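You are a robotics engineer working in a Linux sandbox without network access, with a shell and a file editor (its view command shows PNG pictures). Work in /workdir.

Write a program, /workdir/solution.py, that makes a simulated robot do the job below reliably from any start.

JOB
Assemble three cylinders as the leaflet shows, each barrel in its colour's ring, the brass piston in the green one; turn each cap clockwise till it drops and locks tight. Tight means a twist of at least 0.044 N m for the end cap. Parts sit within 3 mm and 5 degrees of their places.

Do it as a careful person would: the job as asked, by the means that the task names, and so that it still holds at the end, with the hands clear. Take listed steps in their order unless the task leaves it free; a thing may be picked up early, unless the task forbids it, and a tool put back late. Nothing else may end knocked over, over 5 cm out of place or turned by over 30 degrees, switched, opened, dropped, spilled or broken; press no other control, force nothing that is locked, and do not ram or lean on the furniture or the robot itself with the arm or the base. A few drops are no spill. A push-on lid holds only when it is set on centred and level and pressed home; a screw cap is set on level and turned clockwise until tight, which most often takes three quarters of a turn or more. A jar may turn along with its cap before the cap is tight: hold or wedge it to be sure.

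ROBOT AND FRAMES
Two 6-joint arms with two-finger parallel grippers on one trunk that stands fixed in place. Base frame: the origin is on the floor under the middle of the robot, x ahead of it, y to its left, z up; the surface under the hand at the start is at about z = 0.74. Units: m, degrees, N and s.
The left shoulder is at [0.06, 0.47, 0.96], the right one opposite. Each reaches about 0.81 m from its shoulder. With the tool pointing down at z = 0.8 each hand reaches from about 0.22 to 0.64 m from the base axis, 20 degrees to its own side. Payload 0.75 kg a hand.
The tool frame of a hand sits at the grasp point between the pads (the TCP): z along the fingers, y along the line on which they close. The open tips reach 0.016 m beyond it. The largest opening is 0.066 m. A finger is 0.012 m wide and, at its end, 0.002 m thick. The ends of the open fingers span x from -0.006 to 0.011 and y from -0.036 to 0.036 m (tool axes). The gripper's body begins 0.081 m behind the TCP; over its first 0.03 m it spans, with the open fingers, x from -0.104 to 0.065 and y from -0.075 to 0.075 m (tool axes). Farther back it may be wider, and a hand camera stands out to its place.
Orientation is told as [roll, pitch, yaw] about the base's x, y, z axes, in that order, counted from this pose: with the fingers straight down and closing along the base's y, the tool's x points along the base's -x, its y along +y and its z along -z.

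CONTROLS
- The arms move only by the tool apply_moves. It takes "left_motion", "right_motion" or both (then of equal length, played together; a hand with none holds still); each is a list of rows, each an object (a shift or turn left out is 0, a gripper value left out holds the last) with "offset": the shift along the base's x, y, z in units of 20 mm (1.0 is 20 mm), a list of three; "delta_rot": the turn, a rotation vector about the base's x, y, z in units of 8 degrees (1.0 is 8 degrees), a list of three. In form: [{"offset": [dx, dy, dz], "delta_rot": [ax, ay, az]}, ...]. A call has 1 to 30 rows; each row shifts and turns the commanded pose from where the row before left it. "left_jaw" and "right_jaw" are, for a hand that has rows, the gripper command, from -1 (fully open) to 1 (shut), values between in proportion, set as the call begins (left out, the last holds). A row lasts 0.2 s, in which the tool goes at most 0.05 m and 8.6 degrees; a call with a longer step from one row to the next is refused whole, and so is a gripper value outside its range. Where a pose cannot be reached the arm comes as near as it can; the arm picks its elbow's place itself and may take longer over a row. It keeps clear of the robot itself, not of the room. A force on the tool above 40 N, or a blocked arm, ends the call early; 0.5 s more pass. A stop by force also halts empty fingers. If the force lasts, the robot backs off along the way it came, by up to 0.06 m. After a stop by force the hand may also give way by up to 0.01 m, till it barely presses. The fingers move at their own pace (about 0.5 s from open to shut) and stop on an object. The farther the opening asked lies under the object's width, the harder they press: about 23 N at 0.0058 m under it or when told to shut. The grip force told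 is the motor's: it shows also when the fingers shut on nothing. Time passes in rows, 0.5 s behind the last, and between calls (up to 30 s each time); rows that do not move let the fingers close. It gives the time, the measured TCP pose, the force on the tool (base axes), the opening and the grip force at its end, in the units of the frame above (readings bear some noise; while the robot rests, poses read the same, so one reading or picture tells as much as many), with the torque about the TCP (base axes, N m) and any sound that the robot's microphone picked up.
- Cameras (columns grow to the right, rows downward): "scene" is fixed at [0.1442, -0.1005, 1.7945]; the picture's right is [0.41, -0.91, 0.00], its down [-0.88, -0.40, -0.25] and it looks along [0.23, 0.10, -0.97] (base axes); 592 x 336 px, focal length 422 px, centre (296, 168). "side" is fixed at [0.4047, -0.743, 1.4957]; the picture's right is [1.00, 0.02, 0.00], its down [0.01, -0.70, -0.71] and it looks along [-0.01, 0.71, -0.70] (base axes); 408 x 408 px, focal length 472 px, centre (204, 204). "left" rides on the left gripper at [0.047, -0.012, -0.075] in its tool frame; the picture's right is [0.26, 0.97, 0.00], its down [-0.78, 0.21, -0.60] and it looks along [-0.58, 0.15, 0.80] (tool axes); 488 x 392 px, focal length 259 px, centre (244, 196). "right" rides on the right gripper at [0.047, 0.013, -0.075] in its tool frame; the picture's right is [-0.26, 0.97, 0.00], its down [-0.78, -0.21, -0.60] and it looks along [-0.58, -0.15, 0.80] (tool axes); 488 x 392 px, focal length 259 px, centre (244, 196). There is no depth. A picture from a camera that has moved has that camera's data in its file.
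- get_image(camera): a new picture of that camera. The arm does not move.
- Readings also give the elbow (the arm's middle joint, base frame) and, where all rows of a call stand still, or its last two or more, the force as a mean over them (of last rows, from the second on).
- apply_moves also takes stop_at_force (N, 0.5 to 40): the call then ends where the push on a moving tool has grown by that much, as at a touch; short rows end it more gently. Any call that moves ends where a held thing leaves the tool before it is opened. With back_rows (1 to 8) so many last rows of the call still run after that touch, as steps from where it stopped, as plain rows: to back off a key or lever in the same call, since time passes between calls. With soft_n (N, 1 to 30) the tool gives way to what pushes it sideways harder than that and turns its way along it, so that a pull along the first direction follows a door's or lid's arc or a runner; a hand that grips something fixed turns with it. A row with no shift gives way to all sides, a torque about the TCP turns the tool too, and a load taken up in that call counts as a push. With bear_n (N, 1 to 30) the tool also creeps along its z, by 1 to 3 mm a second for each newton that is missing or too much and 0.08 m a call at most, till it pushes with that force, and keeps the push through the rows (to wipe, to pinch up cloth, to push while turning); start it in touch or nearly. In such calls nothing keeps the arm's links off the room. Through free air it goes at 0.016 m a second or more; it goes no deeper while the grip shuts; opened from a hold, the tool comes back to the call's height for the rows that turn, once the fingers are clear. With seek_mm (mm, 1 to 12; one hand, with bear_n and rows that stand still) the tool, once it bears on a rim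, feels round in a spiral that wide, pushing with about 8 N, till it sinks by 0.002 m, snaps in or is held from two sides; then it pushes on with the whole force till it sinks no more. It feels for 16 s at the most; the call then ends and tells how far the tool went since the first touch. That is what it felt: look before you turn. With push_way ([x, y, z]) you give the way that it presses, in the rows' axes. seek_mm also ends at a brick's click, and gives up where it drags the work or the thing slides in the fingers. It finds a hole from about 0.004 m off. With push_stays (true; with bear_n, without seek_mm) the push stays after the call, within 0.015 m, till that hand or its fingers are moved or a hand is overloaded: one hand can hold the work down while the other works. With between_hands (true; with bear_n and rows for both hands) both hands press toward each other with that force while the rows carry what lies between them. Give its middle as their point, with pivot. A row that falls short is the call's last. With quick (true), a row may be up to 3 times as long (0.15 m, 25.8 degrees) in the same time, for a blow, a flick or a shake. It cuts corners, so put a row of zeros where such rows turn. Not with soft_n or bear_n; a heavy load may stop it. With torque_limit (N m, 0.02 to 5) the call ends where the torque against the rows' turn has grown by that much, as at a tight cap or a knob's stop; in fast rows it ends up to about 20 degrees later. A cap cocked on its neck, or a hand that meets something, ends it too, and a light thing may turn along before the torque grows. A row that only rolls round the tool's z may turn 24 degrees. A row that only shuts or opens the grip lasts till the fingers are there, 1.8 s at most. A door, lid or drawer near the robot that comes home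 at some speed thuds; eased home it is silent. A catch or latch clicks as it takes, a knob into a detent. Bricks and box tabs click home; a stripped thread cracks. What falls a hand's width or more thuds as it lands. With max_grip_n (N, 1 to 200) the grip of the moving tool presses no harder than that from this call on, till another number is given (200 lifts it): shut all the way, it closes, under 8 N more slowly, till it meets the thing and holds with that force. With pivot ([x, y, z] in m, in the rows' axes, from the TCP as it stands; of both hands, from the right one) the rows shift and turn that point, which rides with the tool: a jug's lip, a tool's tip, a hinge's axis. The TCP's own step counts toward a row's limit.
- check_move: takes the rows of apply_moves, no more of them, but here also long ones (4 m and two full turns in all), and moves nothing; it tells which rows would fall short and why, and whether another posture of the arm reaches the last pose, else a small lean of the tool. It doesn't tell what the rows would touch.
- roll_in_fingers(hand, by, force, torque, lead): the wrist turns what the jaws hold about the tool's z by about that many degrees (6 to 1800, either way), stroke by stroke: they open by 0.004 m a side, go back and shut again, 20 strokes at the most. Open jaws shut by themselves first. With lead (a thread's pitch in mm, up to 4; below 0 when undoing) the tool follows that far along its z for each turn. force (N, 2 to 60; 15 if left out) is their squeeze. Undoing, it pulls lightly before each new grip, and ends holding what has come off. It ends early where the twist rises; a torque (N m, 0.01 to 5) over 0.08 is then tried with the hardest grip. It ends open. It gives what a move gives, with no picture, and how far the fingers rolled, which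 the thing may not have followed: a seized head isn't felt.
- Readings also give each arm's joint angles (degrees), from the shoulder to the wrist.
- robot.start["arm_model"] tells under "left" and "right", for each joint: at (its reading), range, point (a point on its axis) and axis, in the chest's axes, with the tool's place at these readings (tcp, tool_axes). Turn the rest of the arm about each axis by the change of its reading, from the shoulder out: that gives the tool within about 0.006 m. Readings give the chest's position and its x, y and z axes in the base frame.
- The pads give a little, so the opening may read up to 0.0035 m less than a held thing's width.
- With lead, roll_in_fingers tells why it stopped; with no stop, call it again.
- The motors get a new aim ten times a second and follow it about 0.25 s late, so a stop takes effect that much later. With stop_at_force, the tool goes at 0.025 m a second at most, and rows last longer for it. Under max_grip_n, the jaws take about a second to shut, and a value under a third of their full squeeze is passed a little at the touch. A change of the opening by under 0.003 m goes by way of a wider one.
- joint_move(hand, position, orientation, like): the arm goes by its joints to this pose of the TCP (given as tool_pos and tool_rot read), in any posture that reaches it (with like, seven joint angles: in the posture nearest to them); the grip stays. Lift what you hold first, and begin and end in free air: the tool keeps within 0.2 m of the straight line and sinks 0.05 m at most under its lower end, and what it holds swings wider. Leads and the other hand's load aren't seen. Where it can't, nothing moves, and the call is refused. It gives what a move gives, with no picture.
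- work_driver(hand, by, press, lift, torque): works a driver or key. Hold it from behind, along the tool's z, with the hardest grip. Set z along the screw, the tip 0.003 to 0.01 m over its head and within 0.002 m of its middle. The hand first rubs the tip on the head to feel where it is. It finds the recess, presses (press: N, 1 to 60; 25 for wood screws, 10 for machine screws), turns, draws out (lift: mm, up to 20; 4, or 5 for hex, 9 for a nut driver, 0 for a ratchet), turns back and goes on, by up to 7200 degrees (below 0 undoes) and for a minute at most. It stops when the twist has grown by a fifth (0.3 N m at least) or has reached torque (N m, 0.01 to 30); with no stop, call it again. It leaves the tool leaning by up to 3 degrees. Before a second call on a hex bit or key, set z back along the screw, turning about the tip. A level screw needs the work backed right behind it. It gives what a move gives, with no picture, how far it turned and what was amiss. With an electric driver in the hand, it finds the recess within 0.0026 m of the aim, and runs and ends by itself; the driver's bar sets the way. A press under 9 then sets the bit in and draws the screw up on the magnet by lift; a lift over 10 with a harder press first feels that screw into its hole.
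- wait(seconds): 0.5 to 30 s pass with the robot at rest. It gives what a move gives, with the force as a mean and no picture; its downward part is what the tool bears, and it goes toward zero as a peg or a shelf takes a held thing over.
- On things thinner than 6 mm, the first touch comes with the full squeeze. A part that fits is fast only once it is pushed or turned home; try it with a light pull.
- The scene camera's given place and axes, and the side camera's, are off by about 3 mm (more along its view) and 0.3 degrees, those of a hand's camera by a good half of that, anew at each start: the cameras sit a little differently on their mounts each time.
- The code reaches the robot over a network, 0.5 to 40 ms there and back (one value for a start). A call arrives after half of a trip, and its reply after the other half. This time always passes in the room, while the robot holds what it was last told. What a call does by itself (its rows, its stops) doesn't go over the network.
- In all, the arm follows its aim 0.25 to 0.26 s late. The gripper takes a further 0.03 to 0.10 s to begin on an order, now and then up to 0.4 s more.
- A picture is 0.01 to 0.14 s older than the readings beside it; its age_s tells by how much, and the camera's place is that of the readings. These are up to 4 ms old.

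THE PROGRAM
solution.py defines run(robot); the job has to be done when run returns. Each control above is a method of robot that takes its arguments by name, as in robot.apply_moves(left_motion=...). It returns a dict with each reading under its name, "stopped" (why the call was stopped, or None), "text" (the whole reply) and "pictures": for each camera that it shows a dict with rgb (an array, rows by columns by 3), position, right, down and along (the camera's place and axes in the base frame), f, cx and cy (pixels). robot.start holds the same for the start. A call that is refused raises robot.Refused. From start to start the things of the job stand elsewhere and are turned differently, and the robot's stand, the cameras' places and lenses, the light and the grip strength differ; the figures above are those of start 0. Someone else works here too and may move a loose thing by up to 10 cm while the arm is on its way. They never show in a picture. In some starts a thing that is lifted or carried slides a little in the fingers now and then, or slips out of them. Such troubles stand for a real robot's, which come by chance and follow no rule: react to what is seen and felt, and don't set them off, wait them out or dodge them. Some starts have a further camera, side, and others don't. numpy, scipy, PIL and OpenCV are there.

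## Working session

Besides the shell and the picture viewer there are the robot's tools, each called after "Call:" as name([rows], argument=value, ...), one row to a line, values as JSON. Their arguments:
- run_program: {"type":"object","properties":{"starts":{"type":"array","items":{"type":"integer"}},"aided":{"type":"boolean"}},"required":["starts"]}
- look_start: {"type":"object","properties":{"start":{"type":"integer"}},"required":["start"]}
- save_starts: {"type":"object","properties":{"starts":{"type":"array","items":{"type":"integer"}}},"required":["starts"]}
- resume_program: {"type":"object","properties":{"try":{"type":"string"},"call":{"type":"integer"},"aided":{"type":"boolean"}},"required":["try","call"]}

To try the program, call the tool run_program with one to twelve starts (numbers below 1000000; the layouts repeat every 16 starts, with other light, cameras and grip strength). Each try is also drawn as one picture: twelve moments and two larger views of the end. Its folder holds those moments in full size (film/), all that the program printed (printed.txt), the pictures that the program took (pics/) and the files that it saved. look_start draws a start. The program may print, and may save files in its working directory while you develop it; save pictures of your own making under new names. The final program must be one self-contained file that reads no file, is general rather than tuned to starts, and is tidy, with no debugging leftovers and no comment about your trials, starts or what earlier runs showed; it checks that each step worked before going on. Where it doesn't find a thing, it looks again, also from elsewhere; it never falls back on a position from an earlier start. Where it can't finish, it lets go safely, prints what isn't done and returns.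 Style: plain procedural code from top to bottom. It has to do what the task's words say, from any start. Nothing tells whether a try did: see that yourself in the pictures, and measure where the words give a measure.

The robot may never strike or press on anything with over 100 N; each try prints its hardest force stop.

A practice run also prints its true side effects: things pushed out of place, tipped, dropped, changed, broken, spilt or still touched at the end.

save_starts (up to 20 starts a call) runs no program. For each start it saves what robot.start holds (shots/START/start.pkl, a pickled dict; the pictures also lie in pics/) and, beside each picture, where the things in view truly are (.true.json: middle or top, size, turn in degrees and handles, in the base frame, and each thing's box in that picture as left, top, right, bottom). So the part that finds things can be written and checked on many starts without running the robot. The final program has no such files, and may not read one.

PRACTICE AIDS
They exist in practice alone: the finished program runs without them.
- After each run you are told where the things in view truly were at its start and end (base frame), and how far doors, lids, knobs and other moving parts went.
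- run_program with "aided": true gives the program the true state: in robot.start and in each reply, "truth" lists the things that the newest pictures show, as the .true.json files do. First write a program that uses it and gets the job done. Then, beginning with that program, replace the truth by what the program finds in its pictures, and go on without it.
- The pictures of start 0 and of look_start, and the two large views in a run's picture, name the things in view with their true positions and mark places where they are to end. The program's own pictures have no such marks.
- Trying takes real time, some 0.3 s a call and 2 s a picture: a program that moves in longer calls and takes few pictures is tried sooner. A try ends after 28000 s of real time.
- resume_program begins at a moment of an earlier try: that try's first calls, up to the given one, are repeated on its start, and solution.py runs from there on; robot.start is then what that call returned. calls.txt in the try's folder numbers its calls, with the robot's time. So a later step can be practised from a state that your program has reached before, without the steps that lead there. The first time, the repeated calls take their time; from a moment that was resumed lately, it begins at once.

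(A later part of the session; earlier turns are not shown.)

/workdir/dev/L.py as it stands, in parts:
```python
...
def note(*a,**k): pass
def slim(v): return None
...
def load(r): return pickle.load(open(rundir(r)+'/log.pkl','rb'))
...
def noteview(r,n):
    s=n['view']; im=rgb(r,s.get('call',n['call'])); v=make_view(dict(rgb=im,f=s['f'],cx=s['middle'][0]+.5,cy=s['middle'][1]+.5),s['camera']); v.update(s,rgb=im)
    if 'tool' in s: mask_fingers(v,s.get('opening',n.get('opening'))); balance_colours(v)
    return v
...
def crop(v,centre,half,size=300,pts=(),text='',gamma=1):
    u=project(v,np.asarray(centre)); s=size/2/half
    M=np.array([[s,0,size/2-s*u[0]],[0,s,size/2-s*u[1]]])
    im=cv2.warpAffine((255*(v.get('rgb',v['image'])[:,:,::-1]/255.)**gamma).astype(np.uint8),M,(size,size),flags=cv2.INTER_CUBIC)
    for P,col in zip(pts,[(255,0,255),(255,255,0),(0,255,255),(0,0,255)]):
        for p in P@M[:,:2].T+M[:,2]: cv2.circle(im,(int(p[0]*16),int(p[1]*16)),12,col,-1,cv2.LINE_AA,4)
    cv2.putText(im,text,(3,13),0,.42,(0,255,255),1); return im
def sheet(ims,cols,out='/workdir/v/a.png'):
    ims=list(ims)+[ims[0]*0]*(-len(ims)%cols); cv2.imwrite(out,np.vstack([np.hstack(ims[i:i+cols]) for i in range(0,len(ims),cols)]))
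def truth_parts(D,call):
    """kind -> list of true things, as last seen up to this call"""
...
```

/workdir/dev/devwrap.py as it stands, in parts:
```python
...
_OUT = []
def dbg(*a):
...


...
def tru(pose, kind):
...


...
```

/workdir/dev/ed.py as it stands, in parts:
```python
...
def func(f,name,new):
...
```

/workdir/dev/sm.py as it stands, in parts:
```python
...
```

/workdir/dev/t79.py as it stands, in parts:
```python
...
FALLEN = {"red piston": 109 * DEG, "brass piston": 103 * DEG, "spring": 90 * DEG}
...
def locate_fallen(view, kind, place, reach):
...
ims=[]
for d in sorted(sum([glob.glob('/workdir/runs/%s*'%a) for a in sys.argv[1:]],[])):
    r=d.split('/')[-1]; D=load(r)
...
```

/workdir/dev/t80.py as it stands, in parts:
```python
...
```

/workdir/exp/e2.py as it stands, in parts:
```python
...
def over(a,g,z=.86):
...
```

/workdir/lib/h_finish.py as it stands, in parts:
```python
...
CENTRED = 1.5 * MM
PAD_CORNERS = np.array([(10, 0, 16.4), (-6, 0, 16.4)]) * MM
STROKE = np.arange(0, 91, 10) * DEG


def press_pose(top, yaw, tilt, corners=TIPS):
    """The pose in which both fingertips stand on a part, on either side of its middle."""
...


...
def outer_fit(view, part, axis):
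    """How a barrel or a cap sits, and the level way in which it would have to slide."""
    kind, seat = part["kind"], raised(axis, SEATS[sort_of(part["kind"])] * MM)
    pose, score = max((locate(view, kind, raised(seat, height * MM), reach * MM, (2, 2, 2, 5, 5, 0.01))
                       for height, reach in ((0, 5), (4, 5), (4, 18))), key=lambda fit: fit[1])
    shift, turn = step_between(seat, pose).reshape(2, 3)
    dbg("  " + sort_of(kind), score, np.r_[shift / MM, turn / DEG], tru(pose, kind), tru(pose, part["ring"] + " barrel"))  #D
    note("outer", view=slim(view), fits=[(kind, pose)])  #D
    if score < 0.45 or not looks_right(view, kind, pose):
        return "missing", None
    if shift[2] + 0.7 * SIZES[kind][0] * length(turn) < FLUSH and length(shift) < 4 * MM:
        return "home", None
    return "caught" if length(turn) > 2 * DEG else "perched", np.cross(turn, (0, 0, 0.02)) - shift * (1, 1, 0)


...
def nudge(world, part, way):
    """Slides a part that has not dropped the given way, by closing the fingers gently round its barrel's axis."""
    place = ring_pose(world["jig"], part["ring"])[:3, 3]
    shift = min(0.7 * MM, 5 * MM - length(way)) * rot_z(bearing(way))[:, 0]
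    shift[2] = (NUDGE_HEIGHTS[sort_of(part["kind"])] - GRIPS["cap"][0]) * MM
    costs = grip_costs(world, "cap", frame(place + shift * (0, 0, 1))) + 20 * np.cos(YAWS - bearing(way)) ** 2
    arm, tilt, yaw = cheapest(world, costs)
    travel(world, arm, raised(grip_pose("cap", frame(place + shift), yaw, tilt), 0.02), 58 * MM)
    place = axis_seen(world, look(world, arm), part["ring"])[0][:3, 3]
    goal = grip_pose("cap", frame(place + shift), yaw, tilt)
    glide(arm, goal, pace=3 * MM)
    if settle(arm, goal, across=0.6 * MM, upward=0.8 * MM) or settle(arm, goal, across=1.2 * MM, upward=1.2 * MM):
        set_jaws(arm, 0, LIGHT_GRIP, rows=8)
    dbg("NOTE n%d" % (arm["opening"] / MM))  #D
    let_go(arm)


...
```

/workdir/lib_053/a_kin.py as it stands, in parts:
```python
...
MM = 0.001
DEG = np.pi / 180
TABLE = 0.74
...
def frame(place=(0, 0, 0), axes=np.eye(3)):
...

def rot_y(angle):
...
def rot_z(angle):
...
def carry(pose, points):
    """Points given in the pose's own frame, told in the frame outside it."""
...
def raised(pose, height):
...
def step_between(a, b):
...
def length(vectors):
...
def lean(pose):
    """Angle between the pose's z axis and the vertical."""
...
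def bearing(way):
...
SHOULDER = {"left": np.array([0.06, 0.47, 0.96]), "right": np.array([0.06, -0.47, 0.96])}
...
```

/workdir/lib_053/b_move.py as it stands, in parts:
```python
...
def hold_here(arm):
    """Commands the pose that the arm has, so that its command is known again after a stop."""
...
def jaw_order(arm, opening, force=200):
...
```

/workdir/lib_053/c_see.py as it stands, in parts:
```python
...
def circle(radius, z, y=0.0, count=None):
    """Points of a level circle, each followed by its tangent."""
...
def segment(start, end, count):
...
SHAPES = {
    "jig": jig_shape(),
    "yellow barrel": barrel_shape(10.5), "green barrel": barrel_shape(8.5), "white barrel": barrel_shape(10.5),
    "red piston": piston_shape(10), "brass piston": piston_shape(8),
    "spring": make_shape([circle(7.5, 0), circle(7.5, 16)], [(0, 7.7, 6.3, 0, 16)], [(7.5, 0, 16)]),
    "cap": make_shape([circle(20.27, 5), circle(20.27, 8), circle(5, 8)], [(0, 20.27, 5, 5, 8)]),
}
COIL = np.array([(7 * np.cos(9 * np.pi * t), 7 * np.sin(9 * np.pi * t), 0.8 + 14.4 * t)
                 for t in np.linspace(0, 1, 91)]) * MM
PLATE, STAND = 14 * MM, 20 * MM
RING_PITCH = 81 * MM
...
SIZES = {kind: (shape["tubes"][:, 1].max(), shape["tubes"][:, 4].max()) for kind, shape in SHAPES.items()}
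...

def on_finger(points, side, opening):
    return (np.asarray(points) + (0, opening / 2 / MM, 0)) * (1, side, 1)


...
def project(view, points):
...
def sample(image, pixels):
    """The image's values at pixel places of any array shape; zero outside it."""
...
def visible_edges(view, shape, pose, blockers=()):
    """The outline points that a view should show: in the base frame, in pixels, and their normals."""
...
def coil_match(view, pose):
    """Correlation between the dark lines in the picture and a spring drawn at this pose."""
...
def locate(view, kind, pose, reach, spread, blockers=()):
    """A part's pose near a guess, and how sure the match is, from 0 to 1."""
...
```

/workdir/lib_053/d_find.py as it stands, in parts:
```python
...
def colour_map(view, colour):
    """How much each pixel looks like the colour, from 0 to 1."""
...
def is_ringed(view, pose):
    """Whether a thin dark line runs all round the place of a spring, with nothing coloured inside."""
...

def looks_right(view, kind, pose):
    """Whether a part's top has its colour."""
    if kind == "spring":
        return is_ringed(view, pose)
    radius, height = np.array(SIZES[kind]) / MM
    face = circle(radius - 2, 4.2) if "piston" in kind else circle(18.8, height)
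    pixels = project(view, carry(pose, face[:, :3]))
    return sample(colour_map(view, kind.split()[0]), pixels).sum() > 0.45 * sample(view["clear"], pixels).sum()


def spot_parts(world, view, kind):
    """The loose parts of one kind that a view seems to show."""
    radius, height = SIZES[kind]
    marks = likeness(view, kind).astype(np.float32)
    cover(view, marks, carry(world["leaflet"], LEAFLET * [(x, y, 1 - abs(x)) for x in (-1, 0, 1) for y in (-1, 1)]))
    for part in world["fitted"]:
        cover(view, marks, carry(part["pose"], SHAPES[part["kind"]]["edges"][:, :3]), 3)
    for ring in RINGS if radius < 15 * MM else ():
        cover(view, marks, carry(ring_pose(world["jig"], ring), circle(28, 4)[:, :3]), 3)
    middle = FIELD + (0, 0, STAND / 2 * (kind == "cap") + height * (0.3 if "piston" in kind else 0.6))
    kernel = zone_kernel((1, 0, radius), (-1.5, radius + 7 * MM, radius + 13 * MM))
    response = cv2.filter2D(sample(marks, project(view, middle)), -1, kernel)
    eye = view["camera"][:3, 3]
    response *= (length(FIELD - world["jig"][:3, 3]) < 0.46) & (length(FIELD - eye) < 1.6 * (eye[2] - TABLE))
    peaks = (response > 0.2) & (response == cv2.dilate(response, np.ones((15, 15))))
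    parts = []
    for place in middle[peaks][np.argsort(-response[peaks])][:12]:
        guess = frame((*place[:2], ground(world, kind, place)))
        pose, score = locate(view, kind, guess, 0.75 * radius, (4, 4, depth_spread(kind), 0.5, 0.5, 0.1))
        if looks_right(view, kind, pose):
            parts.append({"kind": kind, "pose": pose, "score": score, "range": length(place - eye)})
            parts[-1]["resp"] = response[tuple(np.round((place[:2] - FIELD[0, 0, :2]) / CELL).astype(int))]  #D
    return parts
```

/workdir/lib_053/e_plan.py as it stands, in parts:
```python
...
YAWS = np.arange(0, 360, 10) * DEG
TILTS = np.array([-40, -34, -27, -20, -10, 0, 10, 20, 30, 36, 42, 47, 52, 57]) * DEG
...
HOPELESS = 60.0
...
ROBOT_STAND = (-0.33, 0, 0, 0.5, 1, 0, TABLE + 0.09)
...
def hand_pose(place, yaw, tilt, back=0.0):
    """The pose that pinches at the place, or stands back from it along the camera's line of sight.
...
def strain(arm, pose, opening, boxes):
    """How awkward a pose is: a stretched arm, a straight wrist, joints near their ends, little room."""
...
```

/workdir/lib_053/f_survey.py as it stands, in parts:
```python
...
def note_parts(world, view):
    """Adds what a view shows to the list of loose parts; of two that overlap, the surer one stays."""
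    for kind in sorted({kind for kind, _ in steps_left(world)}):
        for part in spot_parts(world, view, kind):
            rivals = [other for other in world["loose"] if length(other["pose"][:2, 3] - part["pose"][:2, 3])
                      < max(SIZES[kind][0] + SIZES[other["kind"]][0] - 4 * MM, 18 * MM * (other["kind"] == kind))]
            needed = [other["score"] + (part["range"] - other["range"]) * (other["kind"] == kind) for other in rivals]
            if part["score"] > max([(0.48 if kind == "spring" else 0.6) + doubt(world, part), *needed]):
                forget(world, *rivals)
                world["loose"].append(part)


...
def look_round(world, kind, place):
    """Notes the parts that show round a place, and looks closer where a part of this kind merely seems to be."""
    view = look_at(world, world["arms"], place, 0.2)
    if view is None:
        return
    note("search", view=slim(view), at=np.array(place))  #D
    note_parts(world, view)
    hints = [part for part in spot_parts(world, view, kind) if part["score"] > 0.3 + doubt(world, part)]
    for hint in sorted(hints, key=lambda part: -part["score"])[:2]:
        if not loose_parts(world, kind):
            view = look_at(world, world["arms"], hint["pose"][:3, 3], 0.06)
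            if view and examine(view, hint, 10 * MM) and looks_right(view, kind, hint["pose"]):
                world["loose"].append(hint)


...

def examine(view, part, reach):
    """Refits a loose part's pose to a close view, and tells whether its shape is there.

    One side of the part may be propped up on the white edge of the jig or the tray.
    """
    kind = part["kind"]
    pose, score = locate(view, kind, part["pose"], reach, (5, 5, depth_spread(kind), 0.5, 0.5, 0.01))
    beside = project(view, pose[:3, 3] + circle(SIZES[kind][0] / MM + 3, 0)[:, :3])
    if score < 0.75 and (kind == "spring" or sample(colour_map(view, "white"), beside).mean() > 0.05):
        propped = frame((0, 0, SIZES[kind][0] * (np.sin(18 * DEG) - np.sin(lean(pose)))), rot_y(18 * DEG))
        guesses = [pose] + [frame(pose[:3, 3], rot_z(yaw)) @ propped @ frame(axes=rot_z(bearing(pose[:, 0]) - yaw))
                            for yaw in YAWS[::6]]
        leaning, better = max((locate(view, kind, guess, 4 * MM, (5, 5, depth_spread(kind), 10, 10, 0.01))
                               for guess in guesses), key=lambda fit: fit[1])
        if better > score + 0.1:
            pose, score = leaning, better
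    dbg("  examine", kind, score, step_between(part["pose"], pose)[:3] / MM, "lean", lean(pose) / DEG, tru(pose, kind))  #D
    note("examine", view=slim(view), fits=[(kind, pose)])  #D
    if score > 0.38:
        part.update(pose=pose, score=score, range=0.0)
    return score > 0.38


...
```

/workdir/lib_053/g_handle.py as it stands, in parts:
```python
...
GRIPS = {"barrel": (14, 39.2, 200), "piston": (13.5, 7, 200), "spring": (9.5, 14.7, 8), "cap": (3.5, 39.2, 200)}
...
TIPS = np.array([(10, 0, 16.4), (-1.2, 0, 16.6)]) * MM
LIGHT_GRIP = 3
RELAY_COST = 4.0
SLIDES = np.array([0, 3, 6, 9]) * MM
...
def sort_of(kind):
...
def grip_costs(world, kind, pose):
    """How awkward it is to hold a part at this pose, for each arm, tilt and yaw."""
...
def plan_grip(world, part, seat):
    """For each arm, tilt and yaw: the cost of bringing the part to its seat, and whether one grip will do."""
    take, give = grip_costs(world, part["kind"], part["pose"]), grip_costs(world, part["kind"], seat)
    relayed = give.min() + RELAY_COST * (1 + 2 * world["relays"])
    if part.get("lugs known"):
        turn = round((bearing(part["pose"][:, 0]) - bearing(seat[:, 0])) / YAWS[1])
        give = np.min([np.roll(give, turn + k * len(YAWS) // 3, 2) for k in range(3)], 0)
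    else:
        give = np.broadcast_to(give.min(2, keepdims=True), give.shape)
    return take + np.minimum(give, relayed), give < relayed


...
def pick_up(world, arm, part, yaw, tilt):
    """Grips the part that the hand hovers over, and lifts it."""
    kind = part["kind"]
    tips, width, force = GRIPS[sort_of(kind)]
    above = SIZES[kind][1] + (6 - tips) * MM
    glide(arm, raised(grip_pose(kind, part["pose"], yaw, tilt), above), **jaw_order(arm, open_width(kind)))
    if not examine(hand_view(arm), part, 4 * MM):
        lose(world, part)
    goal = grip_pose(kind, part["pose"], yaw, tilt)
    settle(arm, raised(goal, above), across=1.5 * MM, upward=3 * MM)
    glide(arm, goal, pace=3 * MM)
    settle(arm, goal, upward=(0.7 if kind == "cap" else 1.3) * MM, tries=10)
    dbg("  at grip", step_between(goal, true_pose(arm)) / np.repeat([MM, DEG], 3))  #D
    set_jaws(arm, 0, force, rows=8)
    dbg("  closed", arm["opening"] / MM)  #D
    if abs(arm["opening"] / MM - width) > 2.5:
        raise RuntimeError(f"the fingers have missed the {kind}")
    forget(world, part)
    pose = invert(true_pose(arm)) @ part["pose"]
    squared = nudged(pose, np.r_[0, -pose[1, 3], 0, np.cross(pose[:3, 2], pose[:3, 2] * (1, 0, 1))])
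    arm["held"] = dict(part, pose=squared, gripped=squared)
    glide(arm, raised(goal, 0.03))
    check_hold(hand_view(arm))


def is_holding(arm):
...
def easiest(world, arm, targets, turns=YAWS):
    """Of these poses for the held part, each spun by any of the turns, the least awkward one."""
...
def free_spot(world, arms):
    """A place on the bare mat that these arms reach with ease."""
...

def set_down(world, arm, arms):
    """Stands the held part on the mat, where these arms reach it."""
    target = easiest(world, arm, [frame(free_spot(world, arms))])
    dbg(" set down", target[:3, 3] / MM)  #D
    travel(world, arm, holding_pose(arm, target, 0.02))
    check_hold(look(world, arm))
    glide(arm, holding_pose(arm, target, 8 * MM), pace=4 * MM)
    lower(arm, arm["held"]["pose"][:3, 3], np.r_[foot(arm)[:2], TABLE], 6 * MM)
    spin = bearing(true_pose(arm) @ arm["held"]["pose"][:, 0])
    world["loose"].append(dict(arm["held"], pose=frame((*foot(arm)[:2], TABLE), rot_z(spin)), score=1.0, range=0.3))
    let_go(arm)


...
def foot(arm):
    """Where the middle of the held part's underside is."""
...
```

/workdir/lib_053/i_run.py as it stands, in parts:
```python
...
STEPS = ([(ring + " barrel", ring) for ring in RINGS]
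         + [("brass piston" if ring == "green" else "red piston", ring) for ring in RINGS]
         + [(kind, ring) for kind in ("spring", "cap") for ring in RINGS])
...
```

View /workdir/v/a.png

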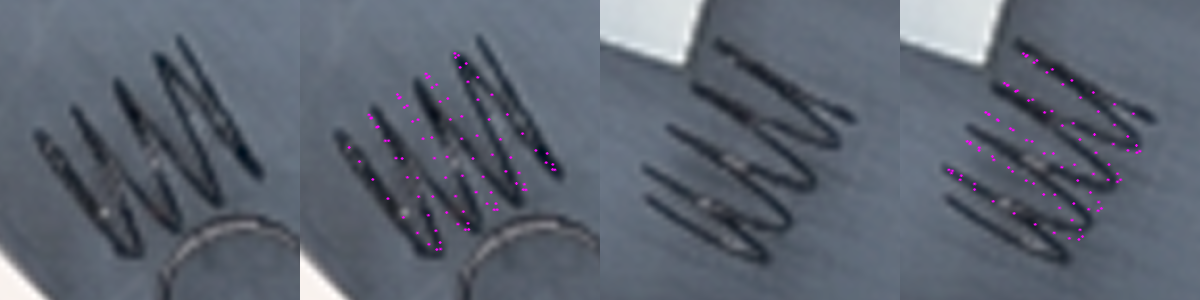

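```bash
cd /workdir/dev && cat > t81.py <<'EOF'
exec(open('t80.py').read().split('sheet(ims')[0])
R=[]
for N,e,h,z0 in itertools.product((4.5,4.75,5,5.25),(.6,.8,1),(.3,.7,1.1),(0.4,)):
    T=np.linspace(0,N,101)
    L.COIL=np.column_stack([7*np.cos(2*np.pi*T),7*np.sin(2*np.pi*T),np.interp(T,[0,e,N-e,N],[z0,z0+h,16-z0-h,16-z0])])*MM
    s=[locate_fallen(v,'spring',P,10*MM)[1] for v,P,_ in V[:2]]; R.append((sum(s),N,e,h,z0,np.round(s,2)))
for r in sorted(R,key=lambda r:-r[0])[:6]: print(r)
EOF
python3 t81.py
```

```text
(1.6475404500961304, 4.5, 0.6, 0.3, 0.4, array([0.83, 0.82]))
(1.6180660128593445, 4.5, 0.8, 0.7, 0.4, array([0.82, 0.8 ]))
(1.61515212059021, 4.5, 0.8, 1.1, 0.4, array([0.82, 0.8 ]))
(1.6143361330032349, 4.75, 0.8, 0.3, 0.4, array([0.82, 0.79]))
(1.6051311492919922, 4.75, 0.8, 0.7, 0.4, array([0.82, 0.79]))
(1.5860466361045837, 5, 0.8, 0.3, 0.4, array([0.81, 0.78]))
```

```bash
cd /workdir/dev && cat > t82.py <<'EOF'
import sys; A=sys.argv[1:]
exec(open('t79.py').read().split('ims=[]')[0])
T=np.linspace(0,4.5,91); OLD=L.COIL
NEW=np.column_stack([7*np.cos(2*np.pi*T),7*np.sin(2*np.pi*T),np.interp(T,[0,.7,3.8,4.5],[.4,.9,15.1,15.6])])*MM
R=[]
for d in sorted(sum([glob.glob('/workdir/runs/%s*'%a) for a in A],[])):
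    r=d.split('/')[-1]; D=load(r)
    for n in D['notes']:
        if n['tag']!='examine' or n['fits'][0][0] not in FALLEN or n['call']>700: continue
        k,p=n['fits'][0]; v=noteview(r,n); t=[t for kk,q,t in truth_parts(D,n['view']['call']) if kk==k and length(q[:2]-p[:2,3])<.015]
        tilt=t[0]['tilt'] if t else -1; P=np.r_[p[:2,3],TABLE if p[2,3]<.75 else p[2,3]]; row=[list(FALLEN).index(k),tilt]
        for L.COIL in (OLD,NEW)[k!='spring':]:
            part=dict(kind=k,pose=frame(P),score=0); examine(v,part,6*MM); row+=[part['score'],lean(part['pose'])/DEG]*(1+(k!='spring'))
        row.append(locate_fallen(v,k,P,8*MM)[1]); R.append(row)
R=np.array(R)
for i,k in enumerate(FALLEN):
    a=R[(R[:,0]==i)&(R[:,1]>=0)&(R[:,1]<5)]; print(k,len(a),'old',np.percentile(a[:,2],[0,10,50]),'new',np.percentile(a[:,4],[0,10,50]),'lying',np.percentile(a[:,6],[50,90,100]),'diff',(a[:,6]-a[:,4]).max())
print(R[(R[:,1]<0)|(R[:,1]>=5)])
EOF
python3 t82.py 053 045
```

```text
red piston 93 old [0.54 0.66 0.82] new [0.54 0.66 0.82] lying [0.34 0.44 0.61] diff -0.05068686157097574
brass piston 52 old [0.49 0.61 0.75] new [0.49 0.61 0.75] lying [0.3  0.37 0.54] diff -0.19418676561533704
spring 139 old [0.76 0.83 0.88] new [0.77 0.83 0.88] lying [0.55 0.58 0.6 ] diff -0.21151632070541382
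[[  0.    19.     0.55   0.14   0.55   0.14   0.43]
 [  0.    19.     0.58   0.02   0.58   0.02   0.39]
 [  0.    19.     0.41   0.22   0.41   0.22   0.39]
 [  0.    16.     0.64  13.78   0.64  13.78   0.33]
 [  0.    16.     0.53   0.39   0.53   0.39   0.42]
 [  2.    16.     0.7    0.4    0.7    0.56   0.51]
 [  2.    16.     0.76  20.85   0.76  15.85   0.51]
 [  2.    -1.     0.     0.     0.     0.     0.12]
 [  2.    22.     0.69  24.     0.75  20.76   0.6 ]
 [  2.    22.     0.69  26.73   0.74  21.     0.5 ]
 [  2.    -1.     0.     0.     0.     0.     0.11]
 [  2.    -1.     0.     0.     0.     0.     0.25]
 [  0.    -1.     0.     0.     0.     0.     0.  ]
 [  2.    16.     0.77  18.11   0.77  13.     0.56]
 [  2.    16.     0.7    0.37   0.69   0.25   0.52]
 [  1.    -1.     0.     0.     0.     0.     0.41]
 [  2.    -1.     0.41   0.37   0.44   0.28   0.44]
 [  2.    22.     0.48   0.25   0.58  20.74   0.45]
 [  2.    22.     0.62  22.79   0.66  20.02   0.49]
 [  2.    -1.     0.     0.     0.     0.     0.24]
 [  1.    -1.     0.     0.     0.     0.     0.34]
 [  1.   103.     0.     0.     0.     0.     0.52]
 [  1.    -1.     0.41   0.09   0.41   0.09   0.61]
 [  1.    -1.     0.65   0.51   0.65   0.51   0.58]
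 [  1.   103.     0.     0.     0.     0.     0.52]
 [  1.    -1.     0.     0.     0.     0.     0.36]
 [  1.    -1.     0.     0.     0.     0.     0.57]
 [  1.    -1.     0.44   0.25   0.44   0.25   0.55]
 [  1.   103.     0.     0.     0.     0.     0.59]
 [  1.   103.     0.     0.     0.     0.     0.46]
 [  1.    -1.     0.     0.     0.     0.     0.31]
 [  1.    -1.     0.45  20.52   0.45  20.52   0.56]
 [  1.   103.     0.     0.     0.     0.     0.39]
 [  1.    -1.     0.     0.     0.     0.     0.31]
 [  1.   103.     0.     0.     0.     0.     0.47]
 [  1.    -1.     0.     0.     0.     0.     0.3 ]
 [  1.   103.     0.     0.     0.     0.     0.5 ]
 [  1.   103.     0.     0.     0.     0.     0.57]
 [  1.    -1.     0.     0.     0.     0.     0.35]
 [  1.    -1.     0.     0.     0.     0.     0.33]
 [  1.    -1.     0.     0.     0.     0.     0.36]
 [  1.    -1.     0.     0.     0.     0.     0.31]
 [  1.   103.     0.     0.     0.     0.     0.56]
 [  1.   103.     0.     0.     0.     0.     0.51]
 [  1.   103.     0.     0.     0.     0.     0.48]
 [  1.    -1.     0.     0.     0.     0.     0.38]
 [  1.    -1.     0.     0.     0.     0.     0.33]
 [  1.    -1.     0.     0.     0.     0.     0.29]
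 [  1.    -1.     0.     0.     0.     0.     0.3 ]
 [  1.    -1.     0.     0.     0.     0.     0.29]
 [  1.    -1.     0.     0.     0.     0.     0.37]
 [  1.   103.     0.     0.     0.     0.     0.5 ]
 [  1.   103.     0.     0.     0.     0.     0.51]
 [  1.    -1.     0.     0.     0.     0.     0.35]
 [  1.    -1.     0.     0.     0.     0.     0.4 ]
 [  1.    -1.     0.     0.     0.     0.     0.33]
 [  1.   103.     0.     0.     0.     0.     0.51]
 [  1.   103.     0.     0.     0.     0.     0.46]
 [  0.    19.     0.71  19.     0.71  19.     0.43]
 [  0.    19.     0.55   0.2    0.55   0.2    0.44]
 [  2.    16.     0.79  14.     0.79  12.86   0.51]
 [  2.    16.     0.76  11.88   0.76  10.17   0.51]]
```

```bash
cd /workdir/dev && cat > t83.py <<'EOF'
from L import *
arm=dict(hand='right',errors=np.zeros(15),shunned=[]); boxes=np.array([ROBOT_STAND])
print('dir of hand back from outward:',np.arange(0,181,30))
for r in (.3,.38,.45,.52,.6,.68,.74):
    P=np.r_[SHOULDER['right'][:2]+r*np.array([.75,.66]),TABLE+.004]; b=np.arctan2(.66,.75); o=''
    for d in np.arange(0,181,30)*DEG:
        c=[]
        for t in (-34,-27,36,42):
            y=min((b+d,b+d+np.pi),key=lambda y:hand_pose(P,y,t*DEG)[:3,2]@rot_z(b+d)[:,0])
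            c.append(strain(arm,press_pose(P,y,t*DEG,PAD_CORNERS),.02,boxes))
        o+=' | %2d %2d %2d %2d'%tuple(c)
    print('%.2f'%r,o)
print(hand_pose(P,0,30*DEG)[:3,2])
EOF
python3 t83.py
```

```text
dir of hand back from outward: [  0  30  60  90 120 150 180]
0.30  |  0  0 60 60 |  0  0  2  2 |  8  5  0  0 | 60 60 50 60 | 60 60 41 55 | 60 60 60 60 | 60 60 60 60
0.38  |  0  0 60 60 |  0  0  0  0 |  0  0  0  0 | 10  2  0  0 | 52  7  0  0 | 42 10  2  3 | 60 60 60 60
0.45  |  0  0 60 60 |  0  0  0  4 |  0  0  0  0 |  0  0  0  0 |  0  0  0  0 |  1  2  1  1 | 60 60 60 60
0.52  | 60 60 60 60 | 60 60 60 60 |  8  0 10 60 |  0  0  0  0 |  0  0  0  0 |  1  0  1  1 | 60 60 60 60
0.60  | 60 60 60 60 | 60 60 60 60 | 60 60 60 60 | 60 60 60 60 |  0  0  0  0 |  0  0  0  0 | 60 60  4 60
0.68  | 60 60 60 60 | 60 60 60 60 | 60 60 60 60 | 60 60 60 60 | 60 60 60 60 |  5 60  4  1 | 60 60  0  2
0.74  | 60 60 60 60 | 60 60 60 60 | 60 60 60 60 | 60 60 60 60 | 60 60 60 60 | 60 60 60 60 | 60 60 60 60
[ 0.5   0.   -0.87]
```

```bash
cd /workdir && dev/e <<'EOF'
sub('c','''COIL = np.array([(7 * np.cos(9 * np.pi * t), 7 * np.sin(9 * np.pi * t), 0.8 + 14.4 * t)
                 for t in np.linspace(0, 1, 91)]) * MM
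''','''COIL = np.array([rot_z(2 * np.pi * turns) @ (7, 0, np.interp(turns, (0, 0.7, 3.8, 4.5), (0.4, 0.9, 15.1, 15.6)))
                 for turns in np.linspace(0, 4.5, 91)]) * MM
# How far a part leans when it has fallen over.
FALLEN = {"red piston": 109 * DEG, "brass piston": 103 * DEG, "spring": 90 * DEG}
''')
sub('c','''def on_finger(''','''def has_fallen(pose):
    return lean(pose) > 60 * DEG


def lowest(kind, pose):
    """The height of a part's lowest point."""
    return carry(pose, SHAPES[kind]["edges"][:, :3])[:, 2].min()


def on_finger(''')
func('d','looks_right','''def looks_right(view, kind, pose):
    """Whether a part's top has its colour."""
    if kind == "spring":
        return coil_match(view, pose) > 0.62 if has_fallen(pose) else is_ringed(view, pose)
    radius, height = np.array(SIZES[kind]) / MM
    if has_fallen(pose):
        face = segment((0, 0, 2), (0, 0, height - 1), 20)
    else:
        face = circle(radius - 2, 4.2) if "piston" in kind else circle(18.8, height)
    pixels = project(view, carry(pose, face[:, :3]))
    return sample(colour_map(view, kind.split()[0]), pixels).sum() > 0.45 * sample(view["clear"], pixels).sum()


def depth_spread(kind):
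    """How far a fit may move a part along the line of sight; the distance of a small part hardly shows."""
    return 1.0 if SIZES[kind][0] > 15 * MM else 0.05


def leaning(kind, pose, yaw, cant):
    """The pose of a part that rests in the same place, but leans by cant toward the bearing yaw."""
    axes = rot_z(yaw) @ rot_y(cant) @ rot_z(bearing(pose[:, 0]) - yaw)
    canted = frame(carry(pose, (0, 0, 6 * MM)) - 6 * MM * axes[:, 2], axes)
    return raised(canted, lowest(kind, pose) - lowest(kind, canted))


def locate_upright(view, kind, guess, reach):
    return locate(view, kind, guess, reach, (4, 4, depth_spread(kind), 0.5, 0.5, 0.01))


def locate_anyhow(view, kind, guess, reach):
    """Locates a part that may also be propped up on the white edge of the jig or the tray, or may have fallen over."""
    pose, score = locate_upright(view, kind, guess, reach)
    beside = project(view, pose[:3, 3] + circle(SIZES[kind][0] / MM + 3, 0)[:, :3])
    fits = [(pose, score)]
    if score < 0.75 and ("piston" not in kind or sample(colour_map(view, "white"), beside).mean() > 0.05):
        fits += [locate(view, kind, leaning(kind, pose, yaw, 18 * DEG), 4 * MM,
                        (5, 5, depth_spread(kind), 10, 10, 0.01)) for yaw in YAWS[::6]]
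    if score < 0.6 and kind in FALLEN:
        fallen = [locate(view, kind, leaning(kind, guess, yaw, FALLEN[kind]), reach, (4, 4, 0.05, 0.5, 0.5, 15))
                  for yaw in YAWS[::2]]
        fits += [fit for fit in fallen if looks_right(view, kind, fit[0])]
    return max(fits, key=lambda fit: fit[1] + 0.1 * (fit is fits[0]))
''')
sub('d','def spot_parts(world, view, kind):','def spot_parts(world, view, kind, locator):')
sub('d','locate(view, kind, guess, 0.75 * radius, (4, 4, depth_spread(kind), 0.5, 0.5, 0.1))','locator(view, kind, guess, 0.75 * radius)')
sub('f','for part in spot_parts(world, view, kind):','for part in spot_parts(world, view, kind, locate_upright):')
sub('f','for part in spot_parts(world, view, kind) if','for part in spot_parts(world, view, kind, locate_anyhow) if')
func('f','depth_spread','')
func('f','examine','''def examine(view, part, reach):
    """Refits a loose part's pose to a close view, and tells whether its shape is there."""
    pose, score = locate_anyhow(view, part["kind"], part["pose"], reach)
    dbg("  examine", part["kind"], score, step_between(part["pose"], pose)[:3] / MM, "lean", lean(pose) / DEG, tru(pose, part["kind"]))  #D
    note("examine", view=slim(view), fits=[(part["kind"], pose)])  #D
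    if score > 0.38:
        part.update(pose=pose, score=score, range=0.0)
    return score > 0.38
''')
sub('h','''PAD_CORNERS = np.array([(10, 0, 16.4), (-6, 0, 16.4)]) * MM
''','')
func('h','press_pose','')
sub('g','''LIGHT_GRIP = 3
''','''PAD_CORNERS = np.array([(10, 0, 16.4), (-6, 0, 16.4)]) * MM
LIGHT_GRIP = 3
''')
func('g','grip_pose','''def tip_pose(place, yaw, tilt, corners=TIPS):
    """The pose that has the lowest corners of the fingertips on either side of a place."""
    hand = hand_pose(np.zeros(3), yaw, tilt)
    tips = carry(hand, corners)
    return frame(place - tips[tips[:, 2] < tips[:, 2].min() + 0.5 * MM].mean(0)) @ hand


def grip_pose(kind, pose, yaw, tilt):
    """The hand's pose for gripping a part that has this pose."""
    if has_fallen(pose):
        place = np.r_[carry(pose, (0, 0, 0.75 * SIZES[kind][1]))[:2], lowest(kind, pose) + 1.5 * MM]
        return tip_pose(place, yaw, tilt, PAD_CORNERS)
    hand = hand_pose(np.zeros(3), yaw, tilt)
    height = GRIPS[sort_of(kind)][0] * MM - carry(hand, TIPS)[:, 2].min()
    return frame(carry(pose, (0, 0, height))) @ hand
''')
sub('h','press_pose','tip_pose',0)
sub('g','''    take, give = grip_costs(world, part["kind"], part["pose"]), grip_costs(world, part["kind"], seat)
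''','''    take, give = grip_costs(world, part["kind"], part["pose"]), grip_costs(world, part["kind"], seat)
    if has_fallen(part["pose"]):
        # The fingers must close across its axis, and the hand should lean over its top, so as to tip it up.
        along = np.cos(YAWS - bearing(part["pose"][:, 2]))
        take += HOPELESS * (abs(along) < np.cos(6 * DEG)) + 30 * np.maximum(38 * DEG + np.outer(TILTS, along), 0)
        return take, np.zeros(take.shape, bool)
''')
sub('g','''def set_down(world, arm, arms):
    """Stands the held part on the mat, where these arms reach it."""
    target = easiest(world, arm, [frame(free_spot(world, arms))])
''','''def tipped_up(world, arm, place):
    """A pose for the fallen part in the hand, from which it drops on its foot, or else lies well for the next grip."""
    kind, held = arm["held"]["kind"], arm["held"]["pose"]
    leans = np.array([lean(hand_pose(place, 0, tilt) @ held) for tilt in TILTS if tilt < 50 * DEG])
    tilt = TILTS[np.argmin(leans if leans.min() < 36 * DEG else abs(leans - FALLEN[kind]))]
    yaws = bearing(place - SHOULDER[arm["hand"]]) + YAWS[abs(np.sin(YAWS)) > 0.8]
    poses = [hand_pose(place, yaw, tilt) @ held for yaw in yaws]
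    return easiest(world, arm, [raised(pose, TABLE - lowest(kind, pose)) for pose in poses], [0])


def set_down(world, arm, arms):
    """Stands the held part on the mat, where these arms reach it."""
    place = free_spot(world, arms)
    target = tipped_up(world, arm, place) if arm["held"]["fallen"] else easiest(world, arm, [frame(place)])
''')
sub('g','np.r_[foot(arm)[:2], TABLE], 6 * MM)','np.r_[foot(arm)[:2], target[2, 3]], 6 * MM)')
sub('g','dict(part, pose=squared, gripped=squared)','dict(part, pose=squared, gripped=squared, fallen=has_fallen(part["pose"]))')
sub('g','dbg(" set down", target[:3, 3] / MM)','dbg(" set down", target[:3, 3] / MM, lean(target) / DEG)')
EOF
head -22 lib/h_finish.py | tail -12
cat > exp/inject.py <<'EOF'
_send = send
_inject = {"rng": None, "held": None, "at": None, "count": {}}
DROP = {"barrel": 0, "piston": 1, "spring": 0.7, "cap": 0}
LAST_STEP = 9
EARLY = True


def send(arm, rows, **options):
    I = _inject
    if I["rng"] is None: I["rng"] = np.random.default_rng(int(abs(arm["q"][0]) * 1e9))
    held = arm["held"]
    if held is not None and any(rows) and len(rows) > 3 and is_holding(arm):
        if held is not I["held"]:
            k = _OUT[max(i for i, l in enumerate(_OUT) if " STEP " in l)].split("STEP")[1]
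            I["held"] = held; I["at"] = None
            if k not in I["count"]:
                I["count"][k] = 1
                if I["rng"].random() < DROP[sort_of(held["kind"])]: I["at"] = int(I["rng"].integers(3, 9 if EARLY else 22))
        if I["at"] is not None:
            n = I["at"]; I["at"] -= len(rows)
            if I["at"] < 0:
                I["at"] = None
                if n: _send(arm, rows[:n])
                _send(arm, (rows[n:n + 2] + [{}] * 3)[:3], **jaw_order(arm, arm["opening"] + 3.2 * MM))
                _send(arm, [{}] * 6, **jaw_order(arm, 0, GRIPS[sort_of(held["kind"])][2]))
                dbg("NOTE DROP", (foot(arm) / MM).round().astype(int))
                hold_here(arm)
                raise RuntimeError("dropped")
    _send(arm, rows, **options)


del STEPS[LAST_STEP:]
EOF
python3 build.py exp/inject.py
```

```text
PRESS_OPENING, SLIDE_OPENING = 25 * MM, 11.5 * MM
# A spring has play in a wide bore; farther than this from its middle, it is slid there.
CENTRED = 1.5 * MM
STROKE = np.arange(0, 91, 10) * DEG


def plan_stroke(world, top):
    """The arm, tilt and first yaw that suit best for turning a cap clockwise."""
    boxes = obstacles(world, but=top)
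    costs = np.array([[[strain(arm, tip_pose(top, yaw, tilt), PRESS_OPENING, boxes) + 3 * abs(tilt)
                        for yaw in YAWS] for tilt in TILTS] for arm in world["arms"]])
    costs = np.max([np.roll(costs, k, 2) for k in range(len(STROKE))], 0)
```

Call:
run_program(starts=[324,325,326], aided=true)

```text
start 324: the program ran to its end; ended at 595 s after 363 calls; force stops 0; side effects: none; picture: runs/055_start324/film.png
truly, at the start (base frame, m): wide-bore barrel middle [0.533, -0.058, 0.752], turned 108.0 degrees; large piston middle [0.415, 0.05, 0.751], turned 60.0 degrees; coil spring middle [0.514, -0.135, 0.748], turned -40.0 degrees; narrow-bore barrel middle [0.38, 0.294, 0.752], turned -123.0 degrees; small piston middle [0.336, -0.002, 0.751], turned 100.0 degrees; coil spring middle [0.594, -0.172, 0.75], turned 30.0 degrees; wide-bore barrel middle [0.387, 0.206, 0.752], turned -31.0 degrees; large piston middle [0.419, -0.099, 0.751], turned 39.0 degrees; coil spring middle [0.293, -0.125, 0.748], turned -6.0 degrees; end cap middle [0.388, -0.167, 0.764], turned -76.0 degrees; end cap middle [0.403, -0.223, 0.764], turned -41.0 degrees; end cap middle [0.417, -0.279, 0.764], turned -6.0 degrees; cap stand middle [0.403, -0.223, 0.752], turned -76.0 degrees; small parts tray middle [0.528, -0.239, 0.744], turned -95.0 degrees; leaflet middle [0.748, 0.045, 0.873], turned -93.0 degrees
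truly, at the end (base frame, m): wide-bore barrel middle [0.47, 0.1, 0.766], turned 149.0 degrees; large piston middle [0.389, 0.066, 0.747], turned 56.0 degrees; coil spring middle [0.514, -0.135, 0.748], turned -40.0 degrees; narrow-bore barrel middle [0.47, 0.02, 0.766], turned -14.0 degrees; small piston middle [0.32, 0.017, 0.746], turned 30.0 degrees; coil spring middle [0.594, -0.172, 0.75], turned 30.0 degrees; wide-bore barrel middle [0.47, -0.06, 0.766], turned 88.0 degrees; large piston middle [0.47, 0.101, 0.767], turned 67.0 degrees; coil spring middle [0.293, -0.125, 0.748], turned -6.0 degrees; end cap middle [0.392, -0.163, 0.764], turned -79.0 degrees; end cap middle [0.404, -0.219, 0.764], turned -41.0 degrees; end cap middle [0.416, -0.275, 0.764], turned -8.0 degrees; black lead middle [0.378, -0.475, 0.743]; red tape gun middle [0.459, 0.519, 0.769], turned 10.0 degrees; black plug middle [0.505, -0.451, 0.746], turned -90.0 degrees; black plug middle [0.505, -0.499, 0.746], turned -90.0 degrees
truly, parts that move: brown carton right bottom flap turns from 90 (shut) to 0 (open) degrees: -0 at the start, -0 to -0 on the way, -0 at the end
Stopped: the fingers have missed the brass piston
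Not done: the brass piston for the green ring
Not done: the red piston for the white ring
Not done: the spring for the yellow ring
Not done: the spring for the green ring
Not done: the spring for the white ring
calls 363 real 299 cpu 70

start 325: the program ran to its end; ended at 1132 s after 757 calls; force stops 0; side effects: none; picture: runs/055_start325/film.png
truly, at the start (base frame, m): wide-bore barrel middle [0.343, 0.224, 0.752], turned -179.0 degrees; large piston middle [0.312, 0.042, 0.751], turned -76.0 degrees; coil spring middle [0.258, 0.035, 0.748], turned -170.0 degrees; narrow-bore barrel middle [0.268, -0.063, 0.752], turned 143.0 degrees; small piston middle [0.349, -0.025, 0.751], turned 125.0 degrees; coil spring middle [0.247, -0.256, 0.748], turned 125.0 degrees; wide-bore barrel middle [0.288, 0.156, 0.752], turned 125.0 degrees; large piston middle [0.467, 0.199, 0.751], turned -134.0 degrees; coil spring middle [0.296, -0.28, 0.748], turned -106.0 degrees; end cap middle [0.377, -0.173, 0.764], turned -101.0 degrees; end cap middle [0.366, -0.23, 0.764], turned -66.0 degrees; end cap middle [0.355, -0.287, 0.764], turned -31.0 degrees; cap stand middle [0.366, -0.23, 0.752], turned -101.0 degrees; small parts tray middle [0.47, -0.225, 0.744], turned -90.0 degrees; red tape gun middle [0.409, 0.519, 0.769], turned 10.0 degrees; leaflet middle [0.703, 0.006, 0.873], turned -94.0 degrees
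truly, at the end (base frame, m): wide-bore barrel middle [0.42, 0.1, 0.766], turned -132.0 degrees; large piston middle [0.42, 0.1, 0.767], turned -35.0 degrees; coil spring middle [0.419, -0.06, 0.769], turned -145.0 degrees; narrow-bore barrel middle [0.42, 0.02, 0.766], turned -106.0 degrees; small piston middle [0.419, 0.02, 0.767], turned 78.0 degrees; coil spring middle [0.42, 0.019, 0.769], turned 19.0 degrees; wide-bore barrel middle [0.419, -0.06, 0.766], turned -95.0 degrees; large piston middle [0.42, -0.06, 0.767], turned -96.0 degrees; coil spring middle [0.421, 0.101, 0.769], turned 121.0 degrees; end cap middle [0.378, -0.173, 0.764], turned -100.0 degrees; end cap middle [0.367, -0.23, 0.764], turned -65.0 degrees; end cap middle [0.358, -0.287, 0.764], turned -35.0 degrees; red tape gun middle [0.409, 0.519, 0.769], turned 10.0 degrees; black lead middle [0.328, -0.475, 0.743]; black plug middle [0.455, -0.451, 0.746], turned -90.0 degrees; black plug middle [0.455, -0.499, 0.746], turned -90.0 degrees
truly, parts that move: brown carton right wall turns from 90 (shut) to 0 (open) degrees: 2 at the start, 2 to 2 on the way, 2 at the end; brown carton right bottom flap turns from 90 (shut) to 0 (open) degrees: -0 at the start, -0 to -0 on the way, -0 at the end
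calls 757 real 546 cpu 124

start 326: the program ran to its end; ended at 801 s after 541 calls; force stops 0; side effects: none; picture: runs/055_start326/film.png
truly, at the start (base frame, m): wide-bore barrel middle [0.586, -0.059, 0.752], turned 178.0 degrees; large piston middle [0.525, -0.108, 0.751], turned 75.0 degrees; coil spring middle [0.41, 0.045, 0.748], turned 141.0 degrees; narrow-bore barrel middle [0.308, -0.073, 0.752], turned -87.0 degrees; small piston middle [0.387, -0.298, 0.751], turned 52.0 degrees; coil spring middle [0.418, -0.175, 0.748], turned 9.0 degrees; wide-bore barrel middle [0.351, 0.045, 0.752], turned -71.0 degrees; large piston middle [0.723, -0.351, 0.751], turned -25.0 degrees; coil spring middle [0.419, -0.212, 0.748], turned 40.0 degrees; end cap middle [0.324, -0.173, 0.764], turned -101.0 degrees; end cap middle [0.313, -0.23, 0.764], turned -66.0 degrees; end cap middle [0.302, -0.287, 0.764], turned -31.0 degrees; cap stand middle [0.313, -0.23, 0.752], turned -101.0 degrees; small parts tray middle [0.52, -0.325, 0.744], turned -90.0 degrees; red tape gun middle [0.459, 0.419, 0.769], turned 10.0 degrees
truly, at the end (base frame, m): wide-bore barrel middle [0.47, -0.001, 0.766], turned -162.0 degrees; large piston middle [0.469, -0.16, 0.767], turned -150.0 degrees; coil spring middle [0.471, -0.001, 0.769], turned 138.0 degrees; narrow-bore barrel middle [0.47, -0.08, 0.766], turned 163.0 degrees; small piston middle [0.469, -0.081, 0.767], turned 7.0 degrees; coil spring middle [0.469, -0.159, 0.769], turned -163.0 degrees; wide-bore barrel middle [0.469, -0.16, 0.766], turned -92.0 degrees; large piston middle [0.469, -0.001, 0.767], turned 31.0 degrees; end cap middle [0.324, -0.173, 0.764], turned -101.0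 degrees; end cap middle [0.313, -0.23, 0.764], turned -66.0 degrees; end cap middle [0.302, -0.287, 0.764], turned -31.0 degrees; red tape gun middle [0.459, 0.419, 0.769], turned 10.0 degrees; black lead middle [0.378, -0.575, 0.743]; black plug middle [0.505, -0.551, 0.746], turned -90.0 degrees; small parts tray middle [0.52, -0.325, 0.744], turned -90.0 degrees; black plug middle [0.505, -0.599, 0.746], turned -90.0 degrees
truly, parts that move: brown carton right wall turns from 90 (shut) to 0 (open) degrees: 2 at the start, 2 to 2 on the way, 2 at the end; brown carton back bottom flap turns from 90 (shut) to 0 (open) degrees: 0 at the start, 0 to 0 on the way, 0 at the end; brown carton right bottom flap turns from 90 (shut) to 0 (open) degrees: -0 at the start, -0 to -0 on the way, -0 at the end; brown carton back wall turns from 90 (shut) to 0 (open) degrees: 178 at the start, 178 to 178 on the way, 178 at the end
calls 541 real 388 cpu 83
```

```bash
cd /workdir/dev && cat > s <<'EOF'
#!/bin/bash
cd /workdir/dev; python3 sm.py $1 | sed -E 's/\| [0-9]+ [BPS][ygw] [lr] (u )?\+ (u )?//g; s/the [a-z ]* is not where it was/gone/g; s/the fingers have missed the [a-z ]*/missed/g; s/<DROP[^>]*> //g; s/<o[01]\.[0-9]> ?//g; s/_start/_/'
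EOF
chmod +x s; ./s 055;  awk -F'[][]' '$2>=235 && $2<=310' ../runs/055_start324/dbg.txt | grep -v -E " jig |slides" | cut -c1-170 | head -36
```

```text
055_324 | 162 Py l !!175{dropped} | 224 Pg l !!236{dropped} !!241{gone} | 244 Pg r !!257{gone} | 260 Pg r u u !!310{missed} | 313 Pg r !!315{gone} | 318 Pg r !!320{gone} | 323 Pg r !!325{gone} | 328 Pg r !!332{gone} | 335 Pg l !!349{missed} | 352 Pg l !!359{missed}
055_325 | 163 Py l !!182{dropped} | 185 Py l -1 | 246 Pg l !!258{dropped} !!263{gone} | 266 Pg r l !!290{gone} | 293 Pg !!341{no brass piston is to be seen} | 344 Pg r relay -8 | 409 Pw l !!425{dropped} !!430{gone} | 433 Pw l -8 + | 512 Sy l !!532{dropped} !!537{gone} | 626 Sw r relay !!648{dropped} | 651 Sw l relay -5 | 686 Sw l r relay -4 
055_326 | 159 Py r !!174{dropped} | 223 Pg r !!241{dropped} | 285 Pw r !!306{dropped} !!311{gone} | 349 Sy r !!367{dropped} !!372{gone} | 408 Sg r !!422{dropped} !!427{gone} | 463 Sw r !!484{dropped} !!489{gone} | 492 Sw r !!494{gone} 
[235] NOTE DROP [332  -1 798]
[236] TROUBLE dropped
[241]   inner brass piston False 0.79 0.00 T<piston 318,16,746 y28 t103>
[241]   gap error 0.62
[241] TROUBLE the brass piston is not where it was
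[244] STEP brass piston green
[249]   examine brass piston 0.14 [ 0.25  4.29 -0.  ] lean 0.27 T<piston 318,16,746 y28 t103>
[253]   examine brass piston 0.32 [ -6.35 -13.14  -0.  ] lean 102.93 T<piston 318,16,746 y28 t103>
[255]   examine brass piston 0.49 [-17.2  -3.5   0. ] lean 102.67 T<piston 318,16,746 y28 t103>
[255]  plan brass piston [ 388.98 -269.53  748.74] right tilt -40.00 yaw 10.00 cost 1.44 False
[257]   examine brass piston 0.38 [-6.67  4.14 -0.  ] lean 103.08 T<piston 318,16,746 y28 t103>
[257] TROUBLE the brass piston is not where it was
[260] STEP brass piston green
[264]   examine brass piston 0.26 [-5.08  1.66  0.  ] lean 102.91 T<piston 318,16,746 y28 t103>
[266]   examine brass piston 0.28 [14.76 -3.79  0.  ] lean 102.91 T<piston 318,16,746 y28 t103>
[270]   examine brass piston 0.14 [ -5.87 -10.55   0.  ] lean 102.90 T<piston 318,16,746 y28 t103>
[272]   examine brass piston 0.23 [-5.26 -9.82  0.  ] lean 103.02 T<piston 318,16,746 y28 t103>
[276]   examine brass piston 0.27 [-10.52   5.18   0.  ] lean 102.99 T<piston 318,16,746 y28 t103>
[278]   examine brass piston 0.23 [-8.85 -3.01  0.  ] lean 102.92 T<piston 318,16,746 y28 t103>
[282]   examine brass piston 0.31 [ 6.62  6.59 -0.  ] lean 103.10 T<piston 318,16,746 y28 t103>
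[284]   examine brass piston 0.39 [-20.6   -4.51  -0.  ] lean 102.96 T<piston 318,16,746 y28 t103>
[284]  plan brass piston [ 361.79 -154.7   748.73] right tilt -34.00 yaw 10.00 cost 2.77 False
[286]   examine brass piston 0.44 [-0.42 -4.51 -0.  ] lean 102.59 T<piston 318,16,746 y28 t103>
[288]   examine brass piston 0.42 [ 0.11 -0.06 -0.  ] lean 102.29 T<piston 318,16,746 y28 t103>
[298]    unsettled [-2.69 -4.64 -8.78 -0.33  1.18 -0.61]
[309]    unsettled [-14.08  -6.13 -21.67  -2.38   3.1    0.23]
[309]   at grip [13.57  5.85 22.19  1.79 -2.98 -0.98]
[310]   closed 15.10
[310] TROUBLE the fingers have missed the brass piston
```

```bash
cd /workdir/dev && cat > t84.py <<'EOF'
from L import *
import L
ims=[]
for r in ['053_start306','055_start324','055_start325']:
    D=load(r); m=[n for n in D['notes'] if n['tag']=='mat'][0]; a=[];b=[]
    for n in D['notes']:
        if n['tag']=='examine' and n['fits'][0][0]=='brass piston' and n['call']>245 and len(a)<16 and r!='053_start306':
            v=noteview(r,n); p=n['fits'][0][1]; a.append(crop(v,carry(p,(0,0,.008)),45,130,[visible_edges(v,SHAPES['brass piston'],p)[1][::4]],str(n['call'])))
        if n['tag']=='search':
            T=[t for k,q,t in truth_parts(D,n['view']['call']) if k=='brass piston' and t['tilt']>60]
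            if T and len(b)<10:
                v=noteview(r,n); b.append(crop(v,T[0]['centre'],25,130,text=str(n['call']))); v2=dict(v,rgb=np.dstack([colour_map(v,c) for c in ('brass','cap','mat')])*255); b.append(crop(v2,T[0]['centre'],25,130))
    ims+=a[:10]+[0*b[0]]*(-len(a[:10])%10)+b+[0*b[0]]*(-len(b)%10)
sheet(ims,10)
EOF
python3 t84.py
```

```text
(no output)
```

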